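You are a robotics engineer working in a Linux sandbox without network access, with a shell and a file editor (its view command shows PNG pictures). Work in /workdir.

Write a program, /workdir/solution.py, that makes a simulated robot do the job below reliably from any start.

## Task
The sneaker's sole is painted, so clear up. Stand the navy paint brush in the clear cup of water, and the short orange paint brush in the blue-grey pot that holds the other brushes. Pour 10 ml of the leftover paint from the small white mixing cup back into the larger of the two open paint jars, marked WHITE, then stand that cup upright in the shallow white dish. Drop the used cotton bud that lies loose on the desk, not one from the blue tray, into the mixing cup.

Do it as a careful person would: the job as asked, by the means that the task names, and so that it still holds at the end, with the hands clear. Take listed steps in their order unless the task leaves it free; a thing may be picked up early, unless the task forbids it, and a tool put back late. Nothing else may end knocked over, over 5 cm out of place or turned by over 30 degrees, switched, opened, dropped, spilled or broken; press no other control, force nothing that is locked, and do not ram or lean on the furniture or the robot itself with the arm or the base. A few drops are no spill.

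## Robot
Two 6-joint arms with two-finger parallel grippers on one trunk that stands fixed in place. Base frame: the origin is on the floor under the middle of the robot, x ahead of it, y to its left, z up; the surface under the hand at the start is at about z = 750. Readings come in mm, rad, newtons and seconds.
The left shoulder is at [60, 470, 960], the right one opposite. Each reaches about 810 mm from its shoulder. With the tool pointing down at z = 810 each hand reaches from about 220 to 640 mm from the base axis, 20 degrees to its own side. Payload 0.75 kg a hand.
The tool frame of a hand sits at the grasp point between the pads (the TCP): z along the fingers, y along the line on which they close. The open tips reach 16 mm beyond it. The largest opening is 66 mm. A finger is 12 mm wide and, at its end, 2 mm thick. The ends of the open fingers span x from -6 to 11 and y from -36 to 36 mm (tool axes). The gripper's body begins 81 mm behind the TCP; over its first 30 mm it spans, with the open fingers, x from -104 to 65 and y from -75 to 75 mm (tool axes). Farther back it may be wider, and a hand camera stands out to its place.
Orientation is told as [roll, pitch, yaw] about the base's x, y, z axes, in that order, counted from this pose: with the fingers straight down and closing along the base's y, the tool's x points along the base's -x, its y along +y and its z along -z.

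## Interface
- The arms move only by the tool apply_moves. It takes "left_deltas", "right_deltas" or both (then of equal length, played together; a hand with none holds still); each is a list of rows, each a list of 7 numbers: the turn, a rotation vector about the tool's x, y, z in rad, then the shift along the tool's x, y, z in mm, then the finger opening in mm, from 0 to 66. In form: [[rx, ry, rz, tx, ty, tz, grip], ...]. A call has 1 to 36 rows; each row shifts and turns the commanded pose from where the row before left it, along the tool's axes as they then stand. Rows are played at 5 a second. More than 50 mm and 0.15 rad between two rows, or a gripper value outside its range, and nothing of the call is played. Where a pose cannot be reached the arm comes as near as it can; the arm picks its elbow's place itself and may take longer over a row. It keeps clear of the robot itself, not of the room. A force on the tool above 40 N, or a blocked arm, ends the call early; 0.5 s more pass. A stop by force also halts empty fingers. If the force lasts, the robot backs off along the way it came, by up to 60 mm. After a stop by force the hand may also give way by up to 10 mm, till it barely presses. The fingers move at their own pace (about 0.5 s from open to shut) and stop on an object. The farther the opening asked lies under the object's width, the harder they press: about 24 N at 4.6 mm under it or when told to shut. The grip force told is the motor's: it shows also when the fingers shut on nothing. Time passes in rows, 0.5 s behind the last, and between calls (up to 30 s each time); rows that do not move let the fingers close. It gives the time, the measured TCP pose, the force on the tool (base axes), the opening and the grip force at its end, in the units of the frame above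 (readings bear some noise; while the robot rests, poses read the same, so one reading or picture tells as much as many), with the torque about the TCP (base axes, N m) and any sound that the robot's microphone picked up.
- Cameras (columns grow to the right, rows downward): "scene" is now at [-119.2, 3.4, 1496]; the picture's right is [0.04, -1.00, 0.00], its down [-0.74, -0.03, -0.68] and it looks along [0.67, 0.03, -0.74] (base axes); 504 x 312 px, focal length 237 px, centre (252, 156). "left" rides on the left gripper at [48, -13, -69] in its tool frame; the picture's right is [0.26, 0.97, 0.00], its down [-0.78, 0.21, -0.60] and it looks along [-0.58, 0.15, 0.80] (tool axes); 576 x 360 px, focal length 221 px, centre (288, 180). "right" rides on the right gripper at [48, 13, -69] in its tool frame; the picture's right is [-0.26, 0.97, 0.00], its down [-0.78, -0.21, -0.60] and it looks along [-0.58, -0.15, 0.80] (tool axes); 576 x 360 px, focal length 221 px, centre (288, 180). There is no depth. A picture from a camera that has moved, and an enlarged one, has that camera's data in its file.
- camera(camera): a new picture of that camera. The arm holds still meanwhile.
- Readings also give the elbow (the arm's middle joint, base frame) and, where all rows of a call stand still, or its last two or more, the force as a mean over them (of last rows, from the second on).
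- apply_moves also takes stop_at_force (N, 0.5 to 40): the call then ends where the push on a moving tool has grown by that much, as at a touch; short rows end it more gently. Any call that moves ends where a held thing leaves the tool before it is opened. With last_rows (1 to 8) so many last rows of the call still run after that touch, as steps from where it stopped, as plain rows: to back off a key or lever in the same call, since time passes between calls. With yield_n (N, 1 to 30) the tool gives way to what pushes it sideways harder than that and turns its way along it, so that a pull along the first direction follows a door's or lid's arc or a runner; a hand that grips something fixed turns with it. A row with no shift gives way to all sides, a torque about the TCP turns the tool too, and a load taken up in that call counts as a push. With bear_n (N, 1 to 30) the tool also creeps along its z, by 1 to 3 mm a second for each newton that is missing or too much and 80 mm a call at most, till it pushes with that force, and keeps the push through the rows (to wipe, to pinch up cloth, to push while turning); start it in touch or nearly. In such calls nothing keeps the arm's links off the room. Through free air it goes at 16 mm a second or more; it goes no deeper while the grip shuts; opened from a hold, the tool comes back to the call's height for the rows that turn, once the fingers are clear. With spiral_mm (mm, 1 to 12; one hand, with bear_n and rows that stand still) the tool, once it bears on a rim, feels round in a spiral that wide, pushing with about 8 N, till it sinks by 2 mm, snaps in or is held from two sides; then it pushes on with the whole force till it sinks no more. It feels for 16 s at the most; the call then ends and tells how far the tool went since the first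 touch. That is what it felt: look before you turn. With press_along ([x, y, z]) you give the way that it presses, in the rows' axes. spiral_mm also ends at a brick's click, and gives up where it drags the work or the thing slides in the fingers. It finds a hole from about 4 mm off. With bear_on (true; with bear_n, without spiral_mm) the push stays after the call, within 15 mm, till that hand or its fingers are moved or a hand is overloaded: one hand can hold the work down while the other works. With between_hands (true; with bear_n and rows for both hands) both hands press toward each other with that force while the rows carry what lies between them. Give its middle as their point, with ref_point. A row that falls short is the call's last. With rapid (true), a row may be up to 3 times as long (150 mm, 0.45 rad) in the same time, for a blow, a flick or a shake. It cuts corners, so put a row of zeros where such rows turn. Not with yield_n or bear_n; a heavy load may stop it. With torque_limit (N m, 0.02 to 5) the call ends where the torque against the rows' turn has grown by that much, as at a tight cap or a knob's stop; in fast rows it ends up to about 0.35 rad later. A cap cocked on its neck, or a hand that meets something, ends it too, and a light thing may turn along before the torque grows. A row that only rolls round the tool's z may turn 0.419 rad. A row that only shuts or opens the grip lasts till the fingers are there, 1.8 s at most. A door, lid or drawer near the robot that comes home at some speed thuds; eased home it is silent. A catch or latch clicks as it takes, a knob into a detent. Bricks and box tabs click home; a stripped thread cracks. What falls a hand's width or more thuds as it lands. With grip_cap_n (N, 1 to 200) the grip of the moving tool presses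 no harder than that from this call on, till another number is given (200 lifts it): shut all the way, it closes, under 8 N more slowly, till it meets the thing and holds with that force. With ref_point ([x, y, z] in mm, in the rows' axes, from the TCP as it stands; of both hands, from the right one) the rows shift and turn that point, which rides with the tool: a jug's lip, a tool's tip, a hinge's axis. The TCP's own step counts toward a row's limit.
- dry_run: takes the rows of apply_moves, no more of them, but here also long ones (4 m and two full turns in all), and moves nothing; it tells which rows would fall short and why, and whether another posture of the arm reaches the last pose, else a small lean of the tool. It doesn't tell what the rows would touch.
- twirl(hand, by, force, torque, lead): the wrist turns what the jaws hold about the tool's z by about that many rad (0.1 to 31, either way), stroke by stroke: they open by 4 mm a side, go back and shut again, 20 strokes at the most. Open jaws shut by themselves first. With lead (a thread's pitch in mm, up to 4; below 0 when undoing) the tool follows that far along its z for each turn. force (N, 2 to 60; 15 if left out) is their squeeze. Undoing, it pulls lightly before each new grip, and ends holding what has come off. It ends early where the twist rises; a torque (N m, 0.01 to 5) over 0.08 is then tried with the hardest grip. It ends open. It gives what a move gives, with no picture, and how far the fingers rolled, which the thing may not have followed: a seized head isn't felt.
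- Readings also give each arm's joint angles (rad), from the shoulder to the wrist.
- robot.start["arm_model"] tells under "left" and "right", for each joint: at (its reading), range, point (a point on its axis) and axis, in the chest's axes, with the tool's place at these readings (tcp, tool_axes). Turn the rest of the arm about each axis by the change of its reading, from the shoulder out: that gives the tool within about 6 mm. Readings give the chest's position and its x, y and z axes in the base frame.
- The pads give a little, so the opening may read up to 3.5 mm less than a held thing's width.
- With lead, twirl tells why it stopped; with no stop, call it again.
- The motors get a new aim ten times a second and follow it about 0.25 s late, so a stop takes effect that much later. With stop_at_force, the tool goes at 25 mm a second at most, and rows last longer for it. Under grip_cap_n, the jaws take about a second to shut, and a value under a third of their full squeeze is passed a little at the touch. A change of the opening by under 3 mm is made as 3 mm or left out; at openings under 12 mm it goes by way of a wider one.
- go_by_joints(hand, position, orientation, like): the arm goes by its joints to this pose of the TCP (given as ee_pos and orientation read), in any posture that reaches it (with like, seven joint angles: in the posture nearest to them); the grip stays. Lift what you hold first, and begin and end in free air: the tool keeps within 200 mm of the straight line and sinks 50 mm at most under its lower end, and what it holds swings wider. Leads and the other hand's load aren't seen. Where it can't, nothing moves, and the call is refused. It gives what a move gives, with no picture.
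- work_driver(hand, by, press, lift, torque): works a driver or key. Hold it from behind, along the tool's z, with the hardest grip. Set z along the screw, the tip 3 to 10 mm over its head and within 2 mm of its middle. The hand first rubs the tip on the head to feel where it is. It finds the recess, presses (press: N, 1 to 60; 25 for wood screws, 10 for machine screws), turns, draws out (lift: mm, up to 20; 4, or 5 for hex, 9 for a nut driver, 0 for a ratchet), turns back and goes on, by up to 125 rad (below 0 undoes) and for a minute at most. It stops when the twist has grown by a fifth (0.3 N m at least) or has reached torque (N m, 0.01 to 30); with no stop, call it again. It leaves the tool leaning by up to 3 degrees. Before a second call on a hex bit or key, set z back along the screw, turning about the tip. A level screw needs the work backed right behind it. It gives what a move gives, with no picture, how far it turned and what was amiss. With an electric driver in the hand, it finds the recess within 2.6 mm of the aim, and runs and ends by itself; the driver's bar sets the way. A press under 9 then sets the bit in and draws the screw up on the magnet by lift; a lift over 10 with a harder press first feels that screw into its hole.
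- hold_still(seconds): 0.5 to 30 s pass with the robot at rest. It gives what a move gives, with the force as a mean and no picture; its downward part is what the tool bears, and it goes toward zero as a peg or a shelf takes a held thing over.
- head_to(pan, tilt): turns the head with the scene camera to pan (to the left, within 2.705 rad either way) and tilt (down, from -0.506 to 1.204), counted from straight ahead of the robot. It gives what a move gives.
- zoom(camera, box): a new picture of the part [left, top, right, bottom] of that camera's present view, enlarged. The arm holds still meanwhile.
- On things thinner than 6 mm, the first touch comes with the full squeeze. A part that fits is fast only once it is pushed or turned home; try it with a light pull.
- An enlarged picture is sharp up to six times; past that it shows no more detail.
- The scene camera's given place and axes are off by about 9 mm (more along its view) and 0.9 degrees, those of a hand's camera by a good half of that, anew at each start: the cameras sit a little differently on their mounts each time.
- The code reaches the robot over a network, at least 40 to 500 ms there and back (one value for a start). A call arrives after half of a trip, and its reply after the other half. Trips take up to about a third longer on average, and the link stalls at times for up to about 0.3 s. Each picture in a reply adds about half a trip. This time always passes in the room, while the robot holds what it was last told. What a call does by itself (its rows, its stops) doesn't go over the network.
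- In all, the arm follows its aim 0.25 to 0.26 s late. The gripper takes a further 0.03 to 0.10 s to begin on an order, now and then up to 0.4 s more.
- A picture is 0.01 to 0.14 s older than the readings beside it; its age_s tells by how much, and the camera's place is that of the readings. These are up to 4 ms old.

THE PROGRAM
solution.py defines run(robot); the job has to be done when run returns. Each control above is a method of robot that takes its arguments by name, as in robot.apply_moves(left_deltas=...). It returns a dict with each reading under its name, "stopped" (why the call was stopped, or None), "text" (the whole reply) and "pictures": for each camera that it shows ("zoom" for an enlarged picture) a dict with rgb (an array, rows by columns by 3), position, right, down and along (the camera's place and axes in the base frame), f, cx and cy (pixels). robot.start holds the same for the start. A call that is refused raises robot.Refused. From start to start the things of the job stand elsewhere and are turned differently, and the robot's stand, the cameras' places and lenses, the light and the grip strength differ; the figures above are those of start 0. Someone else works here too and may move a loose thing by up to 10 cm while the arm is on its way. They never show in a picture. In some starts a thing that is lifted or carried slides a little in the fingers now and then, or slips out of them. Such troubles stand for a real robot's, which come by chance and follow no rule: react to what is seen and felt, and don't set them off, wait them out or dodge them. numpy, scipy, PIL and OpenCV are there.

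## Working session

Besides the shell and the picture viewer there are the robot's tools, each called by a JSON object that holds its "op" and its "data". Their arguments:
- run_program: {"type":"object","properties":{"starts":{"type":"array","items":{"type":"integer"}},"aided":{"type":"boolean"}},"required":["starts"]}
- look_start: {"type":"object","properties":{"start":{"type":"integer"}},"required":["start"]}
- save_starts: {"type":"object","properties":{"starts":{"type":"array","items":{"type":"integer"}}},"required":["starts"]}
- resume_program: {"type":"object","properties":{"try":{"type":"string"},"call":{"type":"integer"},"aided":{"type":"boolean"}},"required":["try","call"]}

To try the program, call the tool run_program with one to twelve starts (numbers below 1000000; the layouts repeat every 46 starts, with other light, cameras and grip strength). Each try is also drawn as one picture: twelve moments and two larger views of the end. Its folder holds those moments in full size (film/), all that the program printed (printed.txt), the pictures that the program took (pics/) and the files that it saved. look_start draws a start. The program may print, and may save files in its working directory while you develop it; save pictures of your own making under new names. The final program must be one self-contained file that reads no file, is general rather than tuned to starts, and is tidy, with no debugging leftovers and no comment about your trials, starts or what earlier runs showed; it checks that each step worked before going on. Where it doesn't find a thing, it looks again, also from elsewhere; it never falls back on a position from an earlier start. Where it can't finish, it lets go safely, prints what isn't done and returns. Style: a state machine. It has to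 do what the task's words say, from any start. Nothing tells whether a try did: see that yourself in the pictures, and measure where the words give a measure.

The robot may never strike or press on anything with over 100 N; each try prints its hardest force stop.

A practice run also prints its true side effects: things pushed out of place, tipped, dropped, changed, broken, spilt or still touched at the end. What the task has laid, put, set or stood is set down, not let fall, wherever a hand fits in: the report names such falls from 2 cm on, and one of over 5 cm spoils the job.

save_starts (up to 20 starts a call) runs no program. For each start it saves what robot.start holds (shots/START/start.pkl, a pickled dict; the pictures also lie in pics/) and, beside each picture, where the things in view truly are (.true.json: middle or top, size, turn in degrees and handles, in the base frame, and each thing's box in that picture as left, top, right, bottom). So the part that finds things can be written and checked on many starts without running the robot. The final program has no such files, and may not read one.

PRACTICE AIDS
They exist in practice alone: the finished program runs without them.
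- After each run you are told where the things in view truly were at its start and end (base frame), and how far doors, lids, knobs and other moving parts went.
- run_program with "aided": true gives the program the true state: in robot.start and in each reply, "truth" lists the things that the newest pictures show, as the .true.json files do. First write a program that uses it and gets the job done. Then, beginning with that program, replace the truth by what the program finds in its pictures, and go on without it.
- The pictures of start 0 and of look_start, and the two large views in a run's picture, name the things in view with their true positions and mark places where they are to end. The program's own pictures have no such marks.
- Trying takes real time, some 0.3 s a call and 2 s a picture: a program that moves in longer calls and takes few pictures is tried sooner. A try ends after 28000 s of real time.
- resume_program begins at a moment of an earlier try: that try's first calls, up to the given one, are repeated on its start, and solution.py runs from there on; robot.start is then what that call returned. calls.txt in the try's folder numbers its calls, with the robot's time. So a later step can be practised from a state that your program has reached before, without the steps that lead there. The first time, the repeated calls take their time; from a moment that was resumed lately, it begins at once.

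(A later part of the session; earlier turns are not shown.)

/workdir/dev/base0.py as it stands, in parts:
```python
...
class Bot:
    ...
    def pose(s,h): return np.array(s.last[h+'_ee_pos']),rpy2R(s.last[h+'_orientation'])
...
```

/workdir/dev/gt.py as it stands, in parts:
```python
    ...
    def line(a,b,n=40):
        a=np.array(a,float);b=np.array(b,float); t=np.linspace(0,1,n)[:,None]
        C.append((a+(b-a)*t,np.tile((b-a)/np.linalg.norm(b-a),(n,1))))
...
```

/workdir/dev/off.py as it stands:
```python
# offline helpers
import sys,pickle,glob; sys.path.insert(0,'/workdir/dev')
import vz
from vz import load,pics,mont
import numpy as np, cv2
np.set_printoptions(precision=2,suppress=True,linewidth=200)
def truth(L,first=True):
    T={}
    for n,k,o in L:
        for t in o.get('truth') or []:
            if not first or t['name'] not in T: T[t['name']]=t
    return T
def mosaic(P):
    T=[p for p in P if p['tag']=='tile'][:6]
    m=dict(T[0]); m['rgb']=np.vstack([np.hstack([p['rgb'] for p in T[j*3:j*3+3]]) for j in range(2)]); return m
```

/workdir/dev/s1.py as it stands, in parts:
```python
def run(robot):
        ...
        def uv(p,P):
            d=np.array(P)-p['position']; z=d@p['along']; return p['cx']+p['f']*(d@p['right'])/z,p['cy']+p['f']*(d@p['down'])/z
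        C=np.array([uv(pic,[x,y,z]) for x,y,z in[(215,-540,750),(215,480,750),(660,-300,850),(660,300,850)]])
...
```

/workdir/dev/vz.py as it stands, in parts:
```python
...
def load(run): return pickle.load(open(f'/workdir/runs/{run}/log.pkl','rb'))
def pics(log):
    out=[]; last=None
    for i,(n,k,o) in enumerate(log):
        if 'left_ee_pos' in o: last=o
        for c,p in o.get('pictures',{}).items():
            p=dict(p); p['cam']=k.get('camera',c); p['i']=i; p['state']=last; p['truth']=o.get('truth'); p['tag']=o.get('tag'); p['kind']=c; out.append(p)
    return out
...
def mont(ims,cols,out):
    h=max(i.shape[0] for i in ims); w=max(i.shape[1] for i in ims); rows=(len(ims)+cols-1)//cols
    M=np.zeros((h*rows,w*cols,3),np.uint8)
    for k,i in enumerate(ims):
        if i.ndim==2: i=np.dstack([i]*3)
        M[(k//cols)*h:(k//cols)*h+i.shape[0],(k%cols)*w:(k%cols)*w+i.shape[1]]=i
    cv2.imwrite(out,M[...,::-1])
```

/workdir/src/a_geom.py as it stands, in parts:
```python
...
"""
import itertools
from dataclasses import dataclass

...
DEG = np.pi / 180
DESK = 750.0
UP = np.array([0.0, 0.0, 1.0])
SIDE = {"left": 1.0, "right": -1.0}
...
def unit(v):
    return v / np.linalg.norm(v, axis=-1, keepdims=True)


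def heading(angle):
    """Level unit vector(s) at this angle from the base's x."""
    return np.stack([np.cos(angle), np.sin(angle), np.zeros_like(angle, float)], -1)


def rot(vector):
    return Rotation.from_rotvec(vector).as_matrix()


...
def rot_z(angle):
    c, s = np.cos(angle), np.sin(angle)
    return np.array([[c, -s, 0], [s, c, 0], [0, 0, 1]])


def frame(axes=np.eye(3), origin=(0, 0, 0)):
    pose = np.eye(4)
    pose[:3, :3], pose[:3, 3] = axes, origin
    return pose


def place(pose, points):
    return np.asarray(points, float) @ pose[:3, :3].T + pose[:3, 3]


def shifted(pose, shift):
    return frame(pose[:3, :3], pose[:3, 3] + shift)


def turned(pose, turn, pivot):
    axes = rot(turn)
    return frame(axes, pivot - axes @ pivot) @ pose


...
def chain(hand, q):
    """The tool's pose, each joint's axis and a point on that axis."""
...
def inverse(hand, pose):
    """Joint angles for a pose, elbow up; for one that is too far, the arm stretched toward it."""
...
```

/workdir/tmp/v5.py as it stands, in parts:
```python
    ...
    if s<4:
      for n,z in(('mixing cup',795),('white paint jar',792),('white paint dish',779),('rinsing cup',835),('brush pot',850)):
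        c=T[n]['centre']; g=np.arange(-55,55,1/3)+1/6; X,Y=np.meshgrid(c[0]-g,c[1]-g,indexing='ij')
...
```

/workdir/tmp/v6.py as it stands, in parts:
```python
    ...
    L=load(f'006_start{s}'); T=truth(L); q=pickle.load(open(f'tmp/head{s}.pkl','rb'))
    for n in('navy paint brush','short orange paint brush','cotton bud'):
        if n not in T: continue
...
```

View /workdir/tmp/a.png

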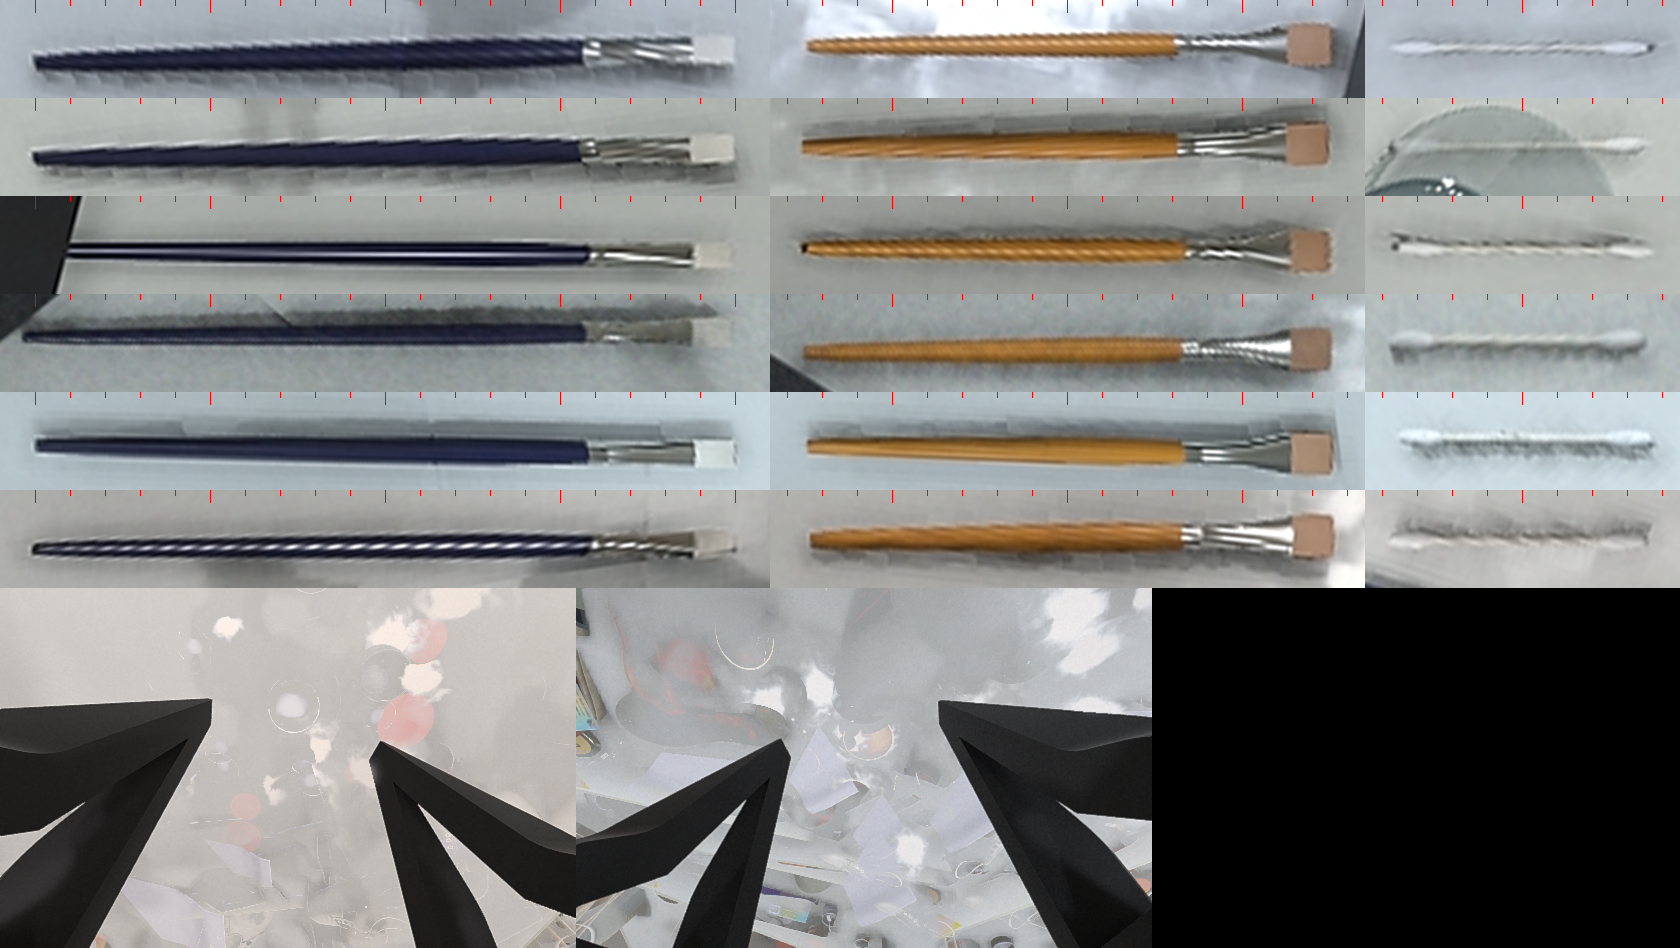

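```bash
cd /workdir; cat > src/c_vision.py <<'E'
# ---------------------------------------------------------------------------- the things

@dataclass(frozen=True)
class Round:
    """A thing that is known by a level circle: a bright rim `band` wide, or a dark disc if that is 0."""
    name: str
    radius: float
    level: float
    band: float
    colour: str
    girth: float
    height: float

    def outline(self):
        """Points on the circle, the direction across it and the width of the band there."""
        across = heading(np.arange(32) * np.pi / 16)
        return self.radius * across + self.level * UP, across, np.full(32, self.band)


@dataclass(frozen=True)
class Stick:
    """A long thing lying along its own x, known by its shaft from `tail` to `neck`."""
    name: str
    length: float
    tail: float
    neck: float
    thick: float
    colour: str

    def widths(self, along):
        if self.colour == "white":
            return np.where(np.abs(along) > 25, self.thick, 2.6)
        share = (along - self.tail) / (self.neck - self.tail)
        return np.interp(share, [0, 0.4, 0.75, 1], [3.6, 6.0, self.thick, 6.0])

    def outline(self):
        """Points along the shaft, and four at each end, where the band's width is 0."""
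        along = np.linspace(self.tail + 5, self.neck - 5, 24)
        points = np.outer(np.r_[along, [self.tail] * 4, [self.neck] * 4], [1, 0, 0]) + UP * (self.thick / 2 - 0.3)
        across = np.array([[0.0, 1, 0]] * 24 + [[-1, 0, 0]] * 4 + [[1, 0, 0]] * 4)
        return points, across, np.r_[self.widths(along), np.zeros(8)]


CUP = Round("mixing cup", 26.0, 45, 1.4, "white", 27, 45)
JAR = Round("white paint jar", 18.6, 42, 1.8, "white", 21, 42)
DISH = Round("white dish", 34.8, 29, 2.2, "white", 36, 29)
GLASS = Round("cup of water", 29.0, 56, 0, "water", 34, 85)
POT = Round("brush pot", 33.5, 100, 0, "slate", 38, 100)
CAPS = [Round(colour + " jar", 21.8, 45, 0, colour, 22, 45) for colour in ("yellow", "red", "green")]
NAVY = Stick("navy brush", 200, -100, 57.5, 7, "navy")
ORANGE = Stick("orange brush", 150, -75, 32.5, 7, "orange")
BUD = Stick("cotton bud", 72, -35.5, 35.5, 5, "white")

HAS_COLOUR = {  # tests on the logarithm of red, green and blue against the desk's
    "white": lambda r, g, b: g > -0.6 and abs(r - g) < 0.07 and abs(b - g) < 0.14,
    "water": lambda r, g, b: -1.0 < g < -0.15 and 0.04 < g - r < 0.4 and abs(b - g) < 0.12,
    "slate": lambda r, g, b: g < -0.9 and -0.1 < b - r < 0.7,
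    "yellow": lambda r, g, b: g > -0.6 and g - b > 0.6,
    "red": lambda r, g, b: r - g > 0.6 and abs(g - b) < 0.4,
    "green": lambda r, g, b: g - r > 0.35 and g > b,
}
CHANNEL = {  # weights of those logarithms under which a shaft or rim stands out, or a disc is dark
    "white": (0.33, 0.34, 0.33), "water": (0.6, 0.4, 0), "slate": (0.2, 0.4, 0.4), "yellow": (0, 0, 1),
    "red": (0, 0.5, 0.5), "green": (1, 0, 0), "navy": (-0.5, -0.5, 0), "orange": (0.5, 0, -1),
}
CONTRAST = {"white": 0.035, "water": 0.05}  # what counts as a clear edge; for the others 0.15


# ---------------------------------------------------------------------------- pictures

class View:
    """A picture with its camera's pose (right, down, along) and a mask of what is not hidden."""

    def __init__(self, picture):
        self.rgb = np.asarray(picture["rgb"])
        self.f, self.centre = picture["f"], np.array([picture["cx"], picture["cy"]], float)
        self.pose = frame(np.column_stack([picture[k] for k in ("right", "down", "along")]), picture["position"])
        self.log = np.log(self.rgb.astype(np.float32) + 10)
        self.clear = np.ones(self.rgb.shape[:2], np.uint8)

    def project(self, points):
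        """Pixel and depth of points in the base frame."""
        local = (np.asarray(points, float) - self.pose[:3, 3]) @ self.pose[:3, :3]
        depth = np.maximum(local[..., 2], 1.0)
        return self.centre + self.f * local[..., :2] / depth[..., None], depth

    def rays(self, pixels):
        flat = (np.asarray(pixels, float) - self.centre) / self.f
        return np.concatenate([flat, np.ones_like(flat[..., :1])], -1) @ self.pose[:3, :3].T

    def hide(self, points, margin):
        """Masks the convex body with these corners."""
        pixels, depth = self.project(points)
        hull = cv2.convexHull(np.clip(pixels[depth > 1], -2e4, 2e4).astype(np.int32))
        if hull is not None:
            cv2.fillConvexPoly(self.clear, hull, 0)
            cv2.polylines(self.clear, [hull], True, 0, int(2 * margin * self.f / depth.max()) + 1)

    def sees(self, points):
        pixels, depth = self.project(points)
        return (sample(self.clear, pixels, order=0, mode="constant") > 0) & (depth > 1)

    def channel(self, colour):
        return self.log @ np.float32(CHANNEL[colour])

    def flatten(self, image, grid):
        """The picture as it lies on a grid's plane, and where it is known."""
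        to_camera = np.linalg.inv(self.pose) @ grid.to_base
        lens = np.array([[self.f, 0, self.centre[0] - 0.5], [0, self.f, self.centre[1] - 0.5], [0, 0, 1]])
        warp, flags = lens @ to_camera[:3], cv2.INTER_LINEAR | cv2.WARP_INVERSE_MAP
        flat = cv2.warpPerspective(image, warp, grid.size, flags=flags, borderMode=cv2.BORDER_REPLICATE)
        known = cv2.warpPerspective(self.clear, warp, grid.size, flags=cv2.WARP_INVERSE_MAP) > 0
        columns, rows = np.arange(grid.size[0]), np.arange(grid.size[1])[:, None]
        return flat, known & (warp[2, 0] * columns + warp[2, 1] * rows + warp[2, 2] > 1)

    def desk_colour(self, area):
        flat, known = self.flatten(self.log, Grid(area.middle, DESK, area.half, 4))
        colours = flat[known] if known.sum() > 20 else self.log.reshape(-1, 3)
        order = np.argsort(colours.min(1))
        return np.median(colours[order[len(order) // 2:len(order) * 5 // 6]], 0)


class Grid:
    """Pixels `step` mm apart on a level plane; the columns run along `yaw`."""

    def __init__(self, middle, z, half, step, yaw=0.0):
        self.size = tuple(2 * int(h / step) + 1 for h in half)
        axes = rot_z(yaw)[:, :2] * step
        corner = np.r_[middle[:2], z] - axes @ (np.array(self.size) // 2)
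        self.to_base = np.vstack([np.column_stack([axes, corner]), [0, 0, 1]])

    def point(self, row, column):
        return (np.stack([column, row, np.ones_like(row)], -1) @ self.to_base.T)[..., :3]


@dataclass
class Area:
    middle: np.ndarray
    half: tuple

    def holds(self, points):
        return (np.abs(points[..., :2] - self.middle[:2]) <= self.half).all(-1)


WORK_AREA = Area(np.array([430.0, -20.0]), (235, 540))


def sample(image, pixels, order=1, mode="nearest"):
    return map_coordinates(image, [pixels[..., 1] - 0.5, pixels[..., 0] - 0.5], order=order, mode=mode)


def edge_field(image, contrast):
    """Edges as complex numbers: twice the gradient's angle, and a length that levels off at 1."""
    smooth = cv2.GaussianBlur(image, (0, 0), 0.7)
    slope = (cv2.Sobel(smooth, cv2.CV_32F, 1, 0) + 1j * cv2.Sobel(smooth, cv2.CV_32F, 0, 1)) / 8
    return slope ** 2 / (np.abs(slope) ** 2 + (contrast / 2) ** 2)


def peaks(score, count, spacing):
    """Row and column of the best local maxima."""
    rows, columns = np.nonzero(score >= np.maximum(cv2.dilate(score, np.ones((spacing, spacing))), 1e-3))
    best = np.argsort(-score[rows, columns])[:count]
    return list(zip(rows[best], columns[best]))


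def lying_at(state):
    """The frame of a thing that is at x, y and turned by yaw."""
    return frame(rot_z(state[2]), [state[0], state[1], DESK])


@dataclass
class Trace:
    """Where a picture shows a thing's outline: for each point found, a line through the picture."""
    points: np.ndarray    # in the thing's own frame
    normals: np.ndarray   # across the outline in the picture
    offsets: np.ndarray   # of that line from the picture's centre, in focal lengths
    sigmas: np.ndarray
    shown: float          # share of the outline that is in view
    quality: float        # how clearly that share shows, 0 to 1
    shift: float          # mm between the outline and where it was expected


def trace(view, thing, pose, reach):
    """Follows a thing's outline in the picture, up to `reach` mm from where `pose` puts it."""
    own, across, widths = thing.outline()
    shown = view.sees(place(pose, own))
    if isinstance(thing, Round) and thing in CAPS:   # only against the desk is a cap's edge clear
        shown &= (across @ pose[:3, :3].T) @ unit(pose[:3, 3] + thing.level * UP - view.pose[:3, 3]) > -0.05
    if shown.sum() < 8:
        return Trace(own[:0], np.zeros((0, 2)), np.zeros(0), np.zeros(0), shown.mean(), 0.0, 0.0)
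    own, across, widths = own[shown], across[shown], widths[shown]
    points = place(pose, own)
    pixels, depth = view.project(points)
    scale = view.f / depth
    tangents = unit(view.project(place(pose, own + 0.2 * np.cross(UP, across)))[0] - pixels)
    outward = view.project(place(pose, own + across))[0] - pixels
    normals = tangents[:, ::-1] * [1, -1]
    normals *= np.sign((normals * outward).sum(1))[:, None]
    is_stick = isinstance(thing, Stick)
    half = np.maximum(0.9, widths / 2 * (scale if is_stick else (normals * outward).sum(1)))
    pitch = max(0.5, np.median(scale) / 6)
    steps = np.arange(-int(reach * np.median(scale) / pitch) - 4, 1) * pitch
    steps = np.r_[steps, -steps[-2::-1]]
    spread = np.where(widths > 0, 1.0, 0.3 if is_stick else 1.0) * np.maximum(scale, 1)
    image = view.channel(thing.colour)

    def slopes(beside):
        spots = pixels[:, None] + (steps + beside[:, None])[..., None] * normals[:, None]
        profile = np.mean([sample(image, spots + (k * spread[:, None] * tangents)[:, None])
                           for k in (-1.4, -0.7, 0, 0.7, 1.4)], 0)
        return 3 * gaussian_filter1d(profile, 1.5, order=1, mode="nearest")

    rising, falling = slopes(-half * (widths > 0)), -slopes(half * (widths > 0))
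    response = np.where((widths > 0)[:, None], (rising + falling) / 2, falling if is_stick else rising)
    response /= CONTRAST.get(thing.colour, 0.15)
    clarity = np.tanh(cv2.dilate(response, np.ones((1, 3))).clip(0))
    shifts = np.stack(np.meshgrid(steps[4:-4], steps[4:-4]), -1).reshape(-1, 2)
    shifts = shifts[np.linalg.norm(shifts, axis=1) <= steps[-5] + 1e-6]
    bins = np.rint((shifts @ normals.T - steps[0]) / pitch).astype(int)
    rows = np.arange(len(own))
    fits = (clarity + 0.3 * np.tanh(response / 2))[rows, bins].mean(1) - 1e-3 * np.linalg.norm(shifts, axis=1)
    best = fits.argmax()
    window = bins[best][:, None] + np.arange(-3, 4)
    top = window[rows, response[rows[:, None], window].argmax(1)]
    before, peak, after = (response[rows, top + k] for k in (-1, 0, 1))
    good = (peak > 0.4) & (peak >= before) & (peak >= after)
    moved = steps[top] + pitch * (before - after) / np.minimum(2 * (before - 2 * peak + after), -1e-9)
    offsets = (((pixels - view.centre) * normals).sum(1) + moved) / view.f
    sigmas = np.hypot(0.5 / view.f, 0.4 / depth) * np.where(is_stick & (widths == 0), 2.5, 1)
    return Trace(own[good], normals[good], offsets[good], sigmas[good], shown.mean(),
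                 clarity[rows, bins[best]].mean(), np.linalg.norm(shifts[best]) / np.median(scale))


def find_round(view, thing, area):
    """Places in the area where the picture shows this round thing, as (score, state), best first."""
    grid = Grid(area.middle, DESK + thing.level, np.add(area.half, thing.radius), 1.0)
    flat, known = view.flatten(view.log, grid)
    field = edge_field(flat @ np.float32(CHANNEL[thing.colour]), CONTRAST.get(thing.colour, 0.15)) * known
    span = np.arange(-int(thing.radius) - 3, int(thing.radius) + 4)
    spots = span + 1j * span[:, None]
    ring = np.exp(-0.5 * (np.abs(spots) - thing.radius) ** 2)
    ring = ring / ring.sum() * np.exp(2j * np.angle(spots))
    score = sum(cv2.filter2D(np.float32(part(field)), -1, np.float32(part(ring)), borderType=cv2.BORDER_CONSTANT)
                for part in (np.real, np.imag))
    desk, inside = view.desk_colour(area), spots[np.abs(spots) < 0.8 * thing.radius]
    found = []
    for row, column in peaks(score, 25, 9):
        middle = grid.point(row, column)
        if area.holds(middle):
            rows = np.clip(row + inside.imag.astype(int), 0, flat.shape[0] - 1)
            columns = np.clip(column + inside.real.astype(int), 0, flat.shape[1] - 1)
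            disc = flat[rows, columns][known[rows, columns]]
            if len(disc) > len(inside) / 2 and HAS_COLOUR[thing.colour](*(np.median(disc, 0) - desk)):
                found.append((score[row, column], np.r_[middle[:2], 0.0]))
    return found


def find_stick(view, thing, area):
    """Places in the area where the picture shows this stick, as (score, state), best first."""
    white = thing.colour == "white"
    step = 1.0 if white else 1.5
    image = view.channel(thing.colour)
    if thing.colour == "navy":   # closes the gloss along the handle
        image = cv2.morphologyEx(image, cv2.MORPH_CLOSE, np.ones((3, 3)))
    shaft, side = int((thing.neck - thing.tail) / step), 3 if white else 4
    found = []
    for yaw in np.arange(0, 180, 3 if white else 2) * DEG:
        half = np.abs(rot_z(yaw)[:2, :2]) @ area.half + thing.length / 2
        grid = Grid(area.middle, DESK + thing.thick / 2, half, step, yaw)
        flat, known = view.flatten(image, grid)
        flat = cv2.GaussianBlur(flat, (0, 0), 2.5, sigmaY=0.6)
        above, below = (flat - np.roll(flat, k, 0) for k in (side, -side))
        ridge = np.minimum((above + below) / 2, 3 * np.minimum(above, below) + 0.02 * white)
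        ridge = np.clip(ridge / (0.07 if white else 0.5), -0.3, 1) * known
        beyond = cv2.dilate(cv2.blur(ridge, (17, 1)), np.ones((3, 1))).clip(0)
        score = cv2.blur(ridge, (shaft, 1)) - 0.3 * white * sum(np.roll(beyond, k * (shaft // 2 + 13), 1)
                                                                for k in (1, -1))
        for row, column in peaks(score, 4, 15):
            if area.holds(grid.point(row, column)):
                found.append((score[row, column], np.r_[grid.point(row, column)[:2], yaw]))
    found.sort(key=lambda candidate: -candidate[0])
    apart = []
    for score, state in found:
        if all(np.linalg.norm(state[:2] - other[:2]) > 30 for _, other in apart):
            apart.append((score, state))
    return apart[:5] if white else [(score, brush_state(view, image, thing, state)) for score, state in apart[:2]]


def brush_state(view, image, thing, line):
    """Finds from its taper where along this line a brush's handle lies, and which way round."""
    flat, known = view.flatten(image, Grid(line, DESK + thing.thick / 2, (170, 8), 0.5, line[2]))
    ground = np.minimum(flat[0], flat[-1])
    depth = np.median((flat - ground).max(0)[260:420])
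    widths = 0.5 * np.clip(2 * (flat - ground) / max(depth, 0.1) - 0.5, 0, 1).sum(0)
    usable = known.all(0) & (np.maximum(flat[0], flat[-1]) < np.median(ground) + depth / 2)
    along, best = np.linspace(-170, 170, len(widths)), (np.inf, 0, 0)
    for way, shift in itertools.product((1, -1), np.arange(-80.0, 81)):
        own = way * (along - shift)
        expected = np.where((own > thing.tail) & (own < thing.neck), thing.widths(own), 0)
        errors = np.abs(widths - expected)
        errors = np.where((own > thing.neck) & (own < thing.length / 2), np.abs(widths - 2) / 2, errors)
        best = min(best, (errors[usable].sum(), way, shift))
    _, way, shift = best
    return np.r_[line[:2] + shift * heading(line[2])[:2], line[2] + (way < 0) * np.pi]


def find(view, thing, area):
    return (find_round if isinstance(thing, Round) else find_stick)(view, thing, area)


E
cat >> dev/off.py <<'E'
def src(*names):
    g={}
    for n in names: exec(compile(open(f'/workdir/src/{n}.py').read(),f'/workdir/src/{n}.py','exec'),g)
    return g
TN={'mixing cup':'mixing cup','white paint jar':'white paint jar','white dish':'white paint dish','cup of water':'rinsing cup','brush pot':'brush pot','yellow jar':'yellow paint jar','red jar':'red paint jar','green jar':'green jar cap','navy brush':'navy paint brush','orange brush':'short orange paint brush','cotton bud':'cotton bud'}
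def tstate(T,name):
    if TN[name] not in T:
        o={'yellow jar':[484,346],'red jar':[547,366],'green jar':[610,378]}.get(name)
        return None if o is None else np.r_[np.array(o)+np.array(T['brush pot']['centre'][:2])-[505,-225],0]
    t=T[TN[name]]; return np.r_[t['centre'][:2],np.radians(t['yaw']) if t['size'][0]>2*t['size'][1] else 0]
E
cat > tmp/d1.py <<'E'
from off import *
import time
globals().update(src('a_geom','b_arm','c_vision'))
for s in range(6):
    L=load(f'006_start{s}'); T=truth(L); v=View(pickle.load(open(f'tmp/head{s}.pkl','rb'))); print('start',s)
    for th in [CUP,JAR,DISH,GLASS,POT,*CAPS,NAVY,ORANGE,BUD]:
        t=time.time(); F=find(v,th,WORK_AREA); dt=time.time()-t; ts=tstate(T,th.name); o=''
        for sc,st in F[:3]:
            tr=trace(v,th,lying_at(st),3); e=st-ts; e[2]=((e[2]/DEG+180)%360-180)
            o+=f' | {sc:.2f} q{tr.quality:.2f} '+(f'e {e[0]:.0f} {e[1]:.0f} {e[2]:.0f}' if np.hypot(*e[:2])<15 else f'X {st[0]:.0f} {st[1]:.0f}')
        if s<2 or th in(JAR,CUP,DISH,BUD,NAVY,ORANGE,GLASS) or not F: print(f'  {th.name[:10]:10s} {dt:.1f}s',o)
E
./py tmp/d1.py
```

```text
start 0
  mixing cup 0.1s  | 0.74 q0.94 e 0 0 0 | 0.58 q0.35 X 296 388 | 0.51 q0.50 X 323 180
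  white pain 0.1s  | 0.73 q0.96 e -1 0 0 | 0.55 q0.49 X 336 191 | 0.50 q0.44 X 339 184
  white dish 0.1s  | 0.75 q0.96 e 0 0 0 | 0.52 q0.28 X 300 392 | 0.45 q0.58 X 545 -3
  cup of wat 0.1s  | 0.58 q0.91 e 1 1 0 | 0.41 q0.79 X 453 -1 | 0.38 q0.62 X 450 -205
  brush pot  0.1s  | 0.68 q0.96 e -2 0 0 | 0.31 q0.37 X 439 375 | 0.28 q0.47 X 424 397
  yellow jar 0.1s  | 0.52 q0.94 e 1 0 0 | 0.51 q0.77 e -8 -4 0
  red jar    0.1s  | 0.53 q0.88 e 0 0 0 | 0.47 q0.40 e -10 -5 0 | 0.41 q0.36 X 528 356
  green jar  0.1s  | 0.67 q1.00 e 0 -1 0 | 0.52 q0.49 e -11 -6 0 | 0.41 q0.40 X 589 367
  navy brush 2.6s  | 1.00 q1.00 e -4 0 -1 | 0.71 q0.63 X 311 16
  orange bru 2.5s  | 1.00 q0.98 e -1 0 0 | 0.71 q0.66 e -1 1 4
  cotton bud 3.2s  | 0.95 q0.93 X 511 -268 | 0.94 q0.86 X 537 -198 | 0.82 q0.97 X 590 -323
start 1
  mixing cup 0.1s  | 0.76 q0.95 e 0 0 0 | 0.64 q0.51 X 243 191 | 0.47 q0.59 X 431 -53
  white pain 0.1s  | 0.75 q1.00 e 0 0 0 | 0.57 q0.57 e -13 1 0 | 0.52 q0.44 X 385 77
  white dish 0.1s  | 0.81 q0.99 e -1 0 0 | 0.60 q0.27 e -9 -5 0 | 0.54 q0.71 X 479 -58
  cup of wat 0.1s  | 0.58 q0.81 e 1 0 0 | 0.38 q0.71 X 426 -53 | 0.34 q0.67 X 450 -295
  brush pot  0.1s  | 0.64 q0.96 e -2 -1 0 | 0.27 q0.39 X 440 282 | 0.27 q0.49 X 426 305
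  yellow jar 0.1s  | 0.50 q0.90 e 1 0 0 | 0.50 q0.79 e -7 -3 0
  red jar    0.1s  | 0.54 q0.85 e 1 -1 0 | 0.50 q0.46 e -9 -4 0
  green jar  0.2s  | 0.68 q1.00 e 0 -1 0 | 0.51 q0.49 e -10 -5 0 | 0.41 q0.39 X 590 270
  navy brush 2.6s  | 1.00 q1.00 e -1 -1 -1 | 0.77 q0.64 e -2 -1 3
  orange bru 2.7s  | 1.00 q1.00 e -0 1 0 | 0.64 q0.70 e 1 1 4
  cotton bud 3.3s  | 0.82 q0.82 X 650 -451 | 0.75 q0.93 e 1 -0 -1 | 0.74 q0.87 X 583 -415
start 2
  mixing cup 0.1s  | 0.69 q0.92 e 0 0 0 | 0.57 q0.47 X 310 338 | 0.47 q0.56 X 311 172
  white pain 0.2s  | 0.71 q0.97 e 0 0 0 | 0.54 q0.51 X 332 101 | 0.52 q0.52 X 328 109
  white dish 0.1s  | 0.75 q0.97 e 0 -1 0 | 0.57 q0.54 e -5 -9 0 | 0.54 q0.33 e -11 -10 0
  cup of wat 0.1s  | 0.61 q0.97 e 1 0 0 | 0.42 q0.67 X 452 -250 | 0.34 q0.74 X 423 -88
  navy brush 3.1s  | 1.00 q0.85 e 1 1 1 | 0.75 q0.76 X 491 163
  orange bru 2.6s  | 1.00 q1.00 e 0 2 0 | 0.82 q0.89 e -1 -0 2
  cotton bud 2.9s  | 1.00 q1.00 X 659 -349 | 1.00 q0.99 X 508 -315 | 0.90 q0.84 X 664 -393
start 3
  mixing cup 0.1s  | 0.73 q0.94 e -1 0 0 | 0.59 q0.51 X 236 266 | 0.53 q0.52 X 333 137
  white pain 0.1s  | 0.78 q0.94 e 0 1 0 | 0.50 q0.51 X 347 145 | 0.46 q0.58 X 386 227
  white dish 0.1s  | 0.78 q0.97 e -1 0 0 | 0.44 q0.43 X 236 270 | 0.43 q0.75 X 525 -89
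  cup of wat 0.1s  | 0.55 q0.84 e 1 -1 0 | 0.37 q0.67 X 451 -253 | 0.35 q0.68 X 463 -81
  navy brush 2.9s  | 1.00 q1.00 e -4 -3 -1 | 0.65 q0.73 e -5 -2 -3
  orange bru 2.3s  | 1.00 q0.99 e -4 2 0 | 0.81 q0.68 e -3 1 4
  cotton bud 2.8s  | 0.96 q0.96 X 510 -321 | 0.94 q0.99 e 2 1 0 | 0.90 q0.84 X 661 -400
start 4
  mixing cup 0.1s  | 0.79 q0.91 e 1 0 0 | 0.55 q0.62 X 346 245 | 0.51 q0.36 X 410 90
  white pain 0.1s  | 0.69 q0.96 e 1 0 0 | 0.57 q0.52 X 425 91 | 0.51 q0.48 X 401 0
  white dish 0.1s  | 0.75 q0.96 e 0 -2 0 | 0.53 q0.70 X 497 -122 | 0.47 q0.73 X 508 -125
  cup of wat 0.1s  | 0.60 q0.98 e 3 0 0 | 0.40 q0.61 X 455 -296 | 0.39 q0.64 X 448 -295
  navy brush 2.5s  | 1.00 q1.00 e 4 0 1 | 0.70 q0.70 X 258 -178
  orange bru 2.3s  | 1.00 q1.00 e 1 -1 0 | 0.72 q0.68 X 295 -241
  cotton bud 2.9s  | 0.98 q0.99 X 505 -364 | 0.85 q0.96 e -0 2 0 | 0.84 q0.89 X 540 -300
start 5
  mixing cup 0.1s  | 0.76 q0.98 e 0 0 0 | 0.57 q0.57 X 336 377 | 0.54 q0.39 X 343 381
  white pain 0.1s  | 0.74 q0.95 e 0 0 0 | 0.63 q0.53 X 250 183 | 0.54 q0.84 e -12 -7 0
  white dish 0.1s  | 0.76 q0.96 e 0 -1 0 | 0.52 q0.25 X 347 383 | 0.49 q0.39 X 324 386
  cup of wat 0.1s  | 0.59 q0.91 e 4 0 0 | 0.39 q0.76 X 452 -10 | 0.36 q0.60 X 446 -203
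  navy brush 2.9s  | 1.00 q0.78 e -0 2 1 | 0.77 q0.70 X 369 -49
  orange bru 2.6s  | 1.00 q1.00 e -1 1 1 | 0.71 q0.71 e -0 0 5
  cotton bud 3.2s  | 0.93 q0.86 X 536 -195 | 0.90 q0.97 X 519 -270 | 0.82 q0.87 X 526 -551
```

```bash
cd /workdir; cat > src/d_survey.py <<'E'
# ---------------------------------------------------------------------------- self-calibration

def camera_mount(hand):
    """Where a hand's camera should sit in the tool frame."""
    side = SIDE[hand]
    right, along = unit(np.array([0.2563 * side, 0.9666, 0])), unit(np.array([-0.5769, 0.1529 * side, 0.8024]))
    return frame(np.column_stack([right, np.cross(along, right), along]), [47.8, -12.6 * side, -69.0])


def finger_corners(opening, side):
    """Corners of a convex body round the end of one finger, in the tool frame."""
    inner = opening / 2
    return np.array([[x * half, side * (inner + y * thick), z]
                     for z, half, thick in ((16, 6, 2), (-45, 22, 30)) for x in (-1, 1) for y in (0, 1)])


@dataclass
class Shot:
    """What the pictures from one posture of an arm, or from the head, showed."""
    hand: str
    told: np.ndarray     # the arm's joint readings, or the head camera's given pose
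    slots: np.ndarray    # the unknowns that the camera's pose depends on
    traces: list         # of (slots of a thing's state, Trace)


class Survey:
    """Least-squares estimate of the joints' and cameras' errors and of where the things are."""

    def __init__(self):
        self.x, self.guess, self.sigma = np.zeros(0), np.zeros(0), np.zeros(0)
        self.shots, self.marks, self.tips = [], {}, {}
        self.head = self.unknowns([0.6 * DEG] * 3 + [6, 6, 8])
        self.joints = {hand: self.unknowns([3 * DEG] * 6) for hand in SIDE}
        self.mounts = {hand: self.unknowns([0.35 * DEG] * 3 + [3.5] * 3) for hand in SIDE}
        self.latest = {hand: self.unknowns([1e-6] * 6) for hand in SIDE}

    def unknowns(self, sigmas, guess=0.0):
        values = guess + np.zeros(len(sigmas))
        self.x, self.guess, self.sigma = np.r_[self.x, values], np.r_[self.guess, values], np.r_[self.sigma, sigmas]
        return np.arange(len(self.x) - len(sigmas), len(self.x))

    def mark(self, thing, state):
        """Enters a thing at a new place; what was seen of it at its old place stays valid."""
        self.marks[thing] = self.unknowns([30, 30, 0.3 if isinstance(thing, Stick) else 1e-6], state)

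    def state(self, thing):
        return self.x[self.marks[thing]]

    def spot(self, thing, height=0.0):
        return np.r_[self.state(thing)[:2], DESK + height]

    def offsets(self, hand):
        """True joint angles less their readings, as near the posture of the last picture."""
        return self.x[self.joints[hand]] + self.x[self.latest[hand]]

    def mount(self, hand):
        error = self.x[self.mounts[hand]]
        return camera_mount(hand) @ frame(rot(error[:3]), error[3:])

    def new_shot(self, hand, told):
        if hand in SIDE:
            self.latest[hand] = self.unknowns(POSTURE_SIGMA)
            slots = np.r_[self.joints[hand], self.latest[hand], self.mounts[hand]]
        else:
            slots = self.head
        self.shots.append(Shot(hand, told, slots, []))
        return self.shots[-1]

    def camera(self, shot):
        """A shot's camera pose, and the twist (turn, shift) that each of its unknowns causes."""
        values = self.x[shot.slots]
        if shot.hand in SIDE:
            tool, axes, points = chain(shot.hand, shot.told + values[:6] + values[6:12])
            pose, twists = tool @ self.mount(shot.hand), [np.hstack([axes, np.cross(points, axes)])] * 2
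        else:
            pose, twists = shot.told @ frame(rot(values[:3]), values[3:]), []
        return pose, np.vstack([*twists, own_twists(pose)])

    def equations(self):
        """Yields slots, Jacobian, residuals and their covariance for each observation."""
        for shot in self.shots:
            pose, twists = self.camera(shot)
            for slots, seen in shot.traces:
                lying = lying_at(self.x[slots])
                points = place(lying, seen.points)
                errors, pull, depth = line_errors(pose, points, seen.normals, seen.offsets)
                jacobian = np.column_stack([-np.hstack([np.cross(points, pull), pull]) @ twists.T, pull[:, :2],
                                            np.cross(points - lying[:3, 3], pull)[:, 2]])
                shared = np.column_stack([np.ones(len(errors)), seen.normals]) * np.hypot(0.25 / depth, 0.5e-3)[:, None]
                yield (np.r_[shot.slots, slots], jacobian, errors,
                       np.diag(seen.sigmas ** 2 + errors ** 2 / 4) + shared @ shared.T)
        for hand, seen in self.tips.items():
            pose = self.mount(hand)
            errors, pull, _ = line_errors(pose, seen.points, seen.normals, seen.offsets)
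            jacobian = -np.hstack([np.cross(seen.points, pull), pull]) @ own_twists(pose).T
            yield self.mounts[hand], jacobian, errors, np.diag(seen.sigmas ** 2)

    def solve(self, rounds=3):
        for _ in range(rounds):
            matrix, slope = np.diag(self.sigma ** -2), (self.x - self.guess) / self.sigma ** 2
            for slots, jacobian, errors, covariance in self.equations():
                weighted = np.linalg.solve(covariance, jacobian).T
                matrix[np.ix_(slots, slots)] += weighted @ jacobian
                slope[slots] += weighted @ errors
            scale = self.sigma
            self.x = self.x - scale * np.linalg.solve(matrix * np.outer(scale, scale), slope * scale)

    def take_tips(self, hand, views):
        """Measures the open fingertips, the only part that stays dark in all of these pictures."""
        brightest = np.max([view.rgb.mean(2) for view in views], 0).astype(np.float32)
        view = views[0].posed(camera_mount(hand))
        corners, offsets = np.array([[TIP[0], -TIP[1], TIP[2]], TIP]), []
        for corner in corners:
            expected, ahead = view.project([corner, corner + UP])[0]
            pixels = expected + np.stack(np.meshgrid(*[np.arange(-36, 36, 0.25)] * 2), -1).reshape(-1, 2)
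            values = sample(brightest, pixels)
            dark, bright = np.percentile(values, [3, 70])
            inside = pixels[values < 0.55 * dark + 0.45 * bright]
            offsets.extend((inside[np.argmax(inside @ (ahead - expected))] - view.centre) / view.f)
        self.tips[hand] = Trace(np.repeat(corners, 2, 0), np.tile(np.eye(2), (2, 1)), np.array(offsets),
                                np.full(4, 1.0 / view.f), 1.0, 1.0, 0.0)

    def align(self, shot, view, span):
        """Turns the posture of a shot about the TCP, by up to `span`, till the things' edges fit."""
        outlines = [(lying_at(self.state(thing)), *thing.outline()[:2]) for thing in self.marks if thing is not BUD]
        points = np.vstack([place(pose, own) for pose, own, _ in outlines])
        ahead = np.vstack([place(pose, own + 0.2 * np.cross(UP, across)) for pose, own, across in outlines])
        pixels, depth = view.project(points)
        near = (np.abs(pixels - view.centre) < view.centre + span * view.f * 2).all(1) & (depth > 30) & (depth < 650)
        if near.sum() < 20:
            return
        points, tangents = points[near], (view.project(ahead[near])[0] - pixels[near]) @ [1, 1j]
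        wanted = -np.conj(tangents / np.abs(tangents)) ** 2
        field = edge_field(view.log.min(2), 0.06) * view.clear
        tool = view.pose @ np.linalg.inv(self.mount(shot.hand))

        def fit(changes, image):
            """Scores rows of turn and shift, both scaled to about a pixel."""
            axes = rot(changes[:, :3] / 300 @ tool[:3, :3].T)
            moved = (points - tool[:3, 3] - changes[:, None, 3:]) @ axes + tool[:3, 3]
            votes = sample(image, view.project(moved)[0], mode="constant") * wanted
            return votes.real.sum(1) - 3 * (changes[:, :3] ** 2).sum(1) / (300 * span) ** 2 \
                - (changes[:, 3:] ** 2).sum(1) * (0.5 / (100 * span)) ** 2

        coarse, fine = (cv2.GaussianBlur(field.real, (0, 0), blur) + 1j * cv2.GaussianBlur(field.imag, (0, 0), blur)
                        for blur in (2.0, 1.0))
        reach = np.arange(-int(300 * span / 4), int(300 * span / 4) + 1) * 4.0
        trials = np.array([[*turn, 0, 0, 0] for turn in itertools.product(reach, reach, reach[len(reach) // 2 % 2::2])])
        scores = np.concatenate([fit(part, coarse) for part in np.array_split(trials, len(trials) // 500 + 1)])
        starts, results = [], []
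        for trial in trials[np.argsort(-scores)[:200]]:
            if len(starts) < 6 and all(np.abs(trial - other).max() > 9 for other in starts):
                starts.append(trial)
        for change in starts:
            for image, stride in ((coarse, 3.0), (coarse, 1.5), (fine, 0.7)):
                for _ in range(15):
                    around = change + stride * CLIMB_STEPS
                    values = fit(around, image)
                    change = around[values.argmax()]
                    if values.argmax() == 0:
                        break
            results.append((values.max(), change))
        change = max(results, key=lambda result: result[0])[1]
        better = shifted(turned(tool, tool[:3, :3] @ change[:3] / 300, tool[:3, 3]), change[3:])
        self.x[shot.slots[6:12]] = inverse(shot.hand, better) - shot.told - self.x[shot.slots[:6]]

    def absorb(self, shot, views, reach=4.0):
        """Traces all known things in a shot's pictures and refits; tells how well each one showed."""
        for reach in (reach, 2.5):
            pose, best = self.camera(shot)[0], {}
            shot.traces = []
            for view in views:
                view.pose = pose
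                for thing, slots in self.marks.items():
                    if view.project(self.spot(thing))[1] < 3.0 * view.f:
                        seen = trace(view, thing, lying_at(self.x[slots]), reach)
                        if thing not in best or seen.quality * seen.shown > best[thing].quality * best[thing].shown:
                            best[thing] = seen
            shot.traces = [(self.marks[thing], seen) for thing, seen in best.items()
                           if seen.quality > CLEAR and seen.shown > 0.35]
            self.solve()
        for view in views:
            view.pose = self.camera(shot)[0]
        return best


POSTURE_SIGMA = DEG * np.array([0.2, 0.3, 0.3, 0.3, 0.3, 0.3])
TIP = np.array([6.0, 33.5, 16.0])
CLEAR = 0.7
CLIMB_STEPS = np.array([np.zeros(6)] + [sign * row for sign in (1, -1) for row in [
    *np.eye(6), *(np.eye(6)[i] + way * np.eye(6)[j] for i in range(3) for j in range(3, 6) for way in (1, -1))]])


def own_twists(pose):
    """Twists of turns about, then shifts along, a pose's own axes."""
    axes = pose[:3, :3].T
    return np.block([[axes, np.cross(pose[:3, 3], axes)], [np.zeros((3, 3)), axes]])


def line_errors(camera, points, normals, offsets):
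    """How far points project from their lines in the picture, the gradient of that, and their depth."""
    local = (points - camera[:3, 3]) @ camera[:3, :3]
    across = (normals * local[:, :2]).sum(1) / local[:, 2]
    pull = np.column_stack([normals, -across]) / local[:, 2:]
    return across - offsets, pull @ camera[:3, :3].T, local[:, 2]


E
python - <<'E'
p='/workdir/src/c_vision.py'; s=open(p).read()
s=s.replace('''    def project(self, points):''','''    def posed(self, pose):
        """The same picture with the camera's pose given in another frame."""
        other = copy.copy(self)
        other.pose = pose
        return other

    def project(self, points):''',1)
open(p,'w').write(s)
p='/workdir/src/a_geom.py'; s=open(p).read()
s=s.replace("import itertools\n","import copy\nimport itertools\n"); open(p,'w').write(s)
E
cat >> dev/off.py <<'E'
def hview(G,S,p,h,opening=66):
    v=G['View'](p); m=v.posed(S.mount(h))
    for sd in(1,-1): m.hide(G['finger_corners'](opening,sd),1.5 if h in S.tips else 6)
    return v
def readq(G,st,h):
    from scipy.spatial.transform import Rotation
    return G['inverse'](h,G['frame'](Rotation.from_euler("xyz", st[h + "_orientation"]).as_matrix() @ G['rot_y'](np.pi),st[h+'_ee_pos']))
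def draw(G,S,v,shot=None,k=1):
    im=cv2.resize(v.rgb,None,fx=k,fy=k,interpolation=cv2.INTER_CUBIC); m=cv2.resize(v.clear,None,fx=k,fy=k,interpolation=0)==0
    im[...,2][m]=im[...,2][m]//2+60
    used={tuple(s) for s,t in shot.traces} if shot else set()
    for th,sl in S.marks.items():
        uv,z=v.project(G['place'](G['lying_at'](S.x[sl]),th.outline()[0]))
        for u,d in zip(uv,z):
            if d>5 and abs(u).max()<5000: cv2.circle(im,tuple(np.round((u*k-.5)*16).astype(int)),12,(0,220,0) if tuple(sl) in used else (255,0,0),-1,cv2.LINE_AA,4)
    return im
E
cat > tmp/b1.py <<'E'
from off import *
import time
G=src('a_geom','b_arm','c_vision','d_survey'); globals().update(G)
for run in('004_start0','004_start17'):
  L=load(run); T=truth(L); P=pics(L)
  for h in SIDE:
    S=Survey()
    for th in [CUP,JAR,DISH,GLASS,POT,*CAPS,NAVY,ORANGE]:
        S.mark(th,tstate(T,th.name)); S.sigma[-3:-1]=.4
    Q=[p for p in P if p['cam']==h][1:]; ims=[]; t0=time.time()
    S.take_tips(h,[View(p) for p in Q[:8]]); S.solve(); m0=S.x[S.mounts[h]].copy(); S.tips[h].sigmas*=10
    for i,p in enumerate(Q):
        v=hview(G,S,p,h); sh=S.new_shot(h,readq(G,p['state'],h)); v.pose=S.camera(sh)[0]
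        S.align(sh,v,(9 if i<2 else 2.5)*DEG); best=S.absorb(sh,[v]); sh.state=p['state']; sh.v=v
        if i<9: ims.append(draw(G,S,v,sh))
    print(run,h,'time %.1f'%(time.time()-t0),'n',[len(s.traces) for s in S.shots])
    print(' off',S.x[S.joints[h]]/DEG,'mount',S.x[S.mounts[h]][:3]/DEG,S.x[S.mounts[h]][3:],'tips only',m0[3:])
    seen=S.tips[h]; print(' tip err px',line_errors(S.mount(h),seen.points,seen.normals,seen.offsets)[0]*221)
    Jt=np.array([S.x[s.slots[6:12]] for s in S.shots])/DEG; print(' jitter rms',Jt.std(0))
    E={}
    for sh in S.shots:
        pose=S.camera(sh)[0]
        for sl,seen in sh.traces:
            th=[t for t,s in S.marks.items() if s[0]==sl[0]][0]
            e,_,d=line_errors(pose,place(lying_at(S.x[sl]),seen.points),seen.normals,seen.offsets); E.setdefault(th.name,[]).append((np.mean(e*d),np.std(e*d),seen.quality))
    print(' ',' '.join(f'{n[:7]}:{len(e)},{np.mean(e,0)}' for n,e in E.items()))
    mont(ims,3,f'tmp/{run}_{h}.png')
    pickle.dump([(s.told,S.x[s.slots[:6]]+S.x[s.slots[6:12]],len(s.traces),s.state['cmd'][h]) for s in S.shots],open(f'tmp/{run}_{h}.jit','wb'))
E
./py tmp/b1.py
```

```text
004_start0 left time 15.5 n [5, 5, 4, 3, 5, 4, 4, 7, 5, 4, 4, 4, 4, 4, 4, 7, 3, 8, 3, 6, 6, 5, 5, 3, 5, 7, 4, 4, 7, 7, 4, 5, 5, 3, 2, 5, 7, 5, 3, 5, 3, 3]
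 off [-1.68 -0.77  1.18  5.14 -1.67  2.13] mount [-0.19  0.2   0.09] [ 1.36 -0.26  2.91] tips only [1.57 1.47 4.13]
 tip err px [ 0.89  5.32 -1.21  2.93]
 jitter rms [0.11 0.13 0.14 0.11 0.11 0.17]
  mixing :42,[-0.27  0.4   0.95] white p:40,[-0.11  0.33  0.98] yellow :24,[0.83 0.55 0.91] red jar:18,[0.25 0.6  0.88] green j:6,[0.18 0.47 0.99] cup of :11,[-0.88  0.49  0.99] orange :24,[0.41 0.33 0.98] white d:28,[-0.15  0.45  0.95] navy br:3,[0.28 1.5  0.95]
004_start0 right time 4.8 n [4, 1, 6, 3, 3, 4, 4, 3, 4, 4, 5, 3, 3, 3, 2, 4, 2, 4, 4, 7, 7, 5, 3, 3, 3]
 off [-0.01 -0.06 -0.   -0.7   0.86  2.5 ] mount [-0.54 -0.44 -0.27] [-0.94 -0.15 -8.  ] tips only [-2.93  5.6  -8.23]
 tip err px [-3.35  9.66 -1.9  11.48]
 jitter rms [0.09 0.15 0.08 0.17 0.12 0.18]
  cup of :18,[-0.97  0.79  0.96] brush p:22,[-0.19  0.83  0.92] navy br:25,[0.19 0.4  0.99] orange :17,[-0.14  0.32  0.99] white p:3,[-0.73  0.77  0.97] yellow :1,[0.62 2.82 0.98] red jar:1,[1.36 0.86 0.94] mixing :5,[-1.1   0.69  0.99] white d:2,[-0.37  1.21  0.92]
004_start17 left time 15.1 n [5, 5, 2, 4, 7, 4, 4, 3, 9, 7, 5, 7, 2, 2, 6, 4, 3, 6, 6, 8, 8, 3, 3, 5, 6, 5, 7, 6, 4, 5, 2, 6, 3, 4, 4, 6, 4, 4, 6, 4, 4, 3]
 off [-2.22  0.42 -0.65  5.54  1.17  0.26] mount [0.15 0.25 0.21] [-2.47  2.17 -7.78] tips only [-2.64  3.   -5.24]
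 tip err px [-0.44  4.82 -3.06  2.29]
 jitter rms [0.11 0.12 0.13 0.1  0.12 0.16]
  mixing :37,[-0.4   0.46  0.9 ] white p:42,[-0.12  0.44  0.94] white d:35,[-0.2   0.45  0.95] yellow :18,[0.86 0.76 0.89] red jar:10,[0.38 0.87 0.85] cup of :24,[-0.98  0.56  0.97] orange :22,[0.23 0.42 0.96] green j:7,[0.32 0.57 0.98] brush p:1,[1.25 2.3  0.98] navy br:5,[0.81 1.54 0.89]
004_start17 right time 7.1 n [4, 3, 7, 4, 4, 3, 4, 4, 2, 3, 4, 2, 4, 4, 2, 5, 4, 7, 5, 10, 9, 5, 4, 4, 4]
 off [ 0.45 -0.17  0.78 -0.42 -1.41  3.39] mount [ 0.01 -0.06  0.05] [-3.16  0.58  1.35] tips only [-2.65  2.13  3.3 ]
 tip err px [ 2.81  4.78 -0.93  5.12]
 jitter rms [0.07 0.15 0.12 0.1  0.11 0.07]
  cup of :19,[-1.14  0.82  0.97] brush p:20,[-0.05  0.71  0.94] navy br:25,[0.18 0.46 1.  ] orange :25,[0.28 0.55 0.97] mixing :8,[-0.75  0.62  0.98] white p:4,[-0.21  0.81  0.98] yellow :3,[3.32 0.98 0.89] red jar:3,[1.46 1.42 0.88] white d:3,[-0.76  1.04  0.96] green j:1,[0.66 1.28 0.94]
```

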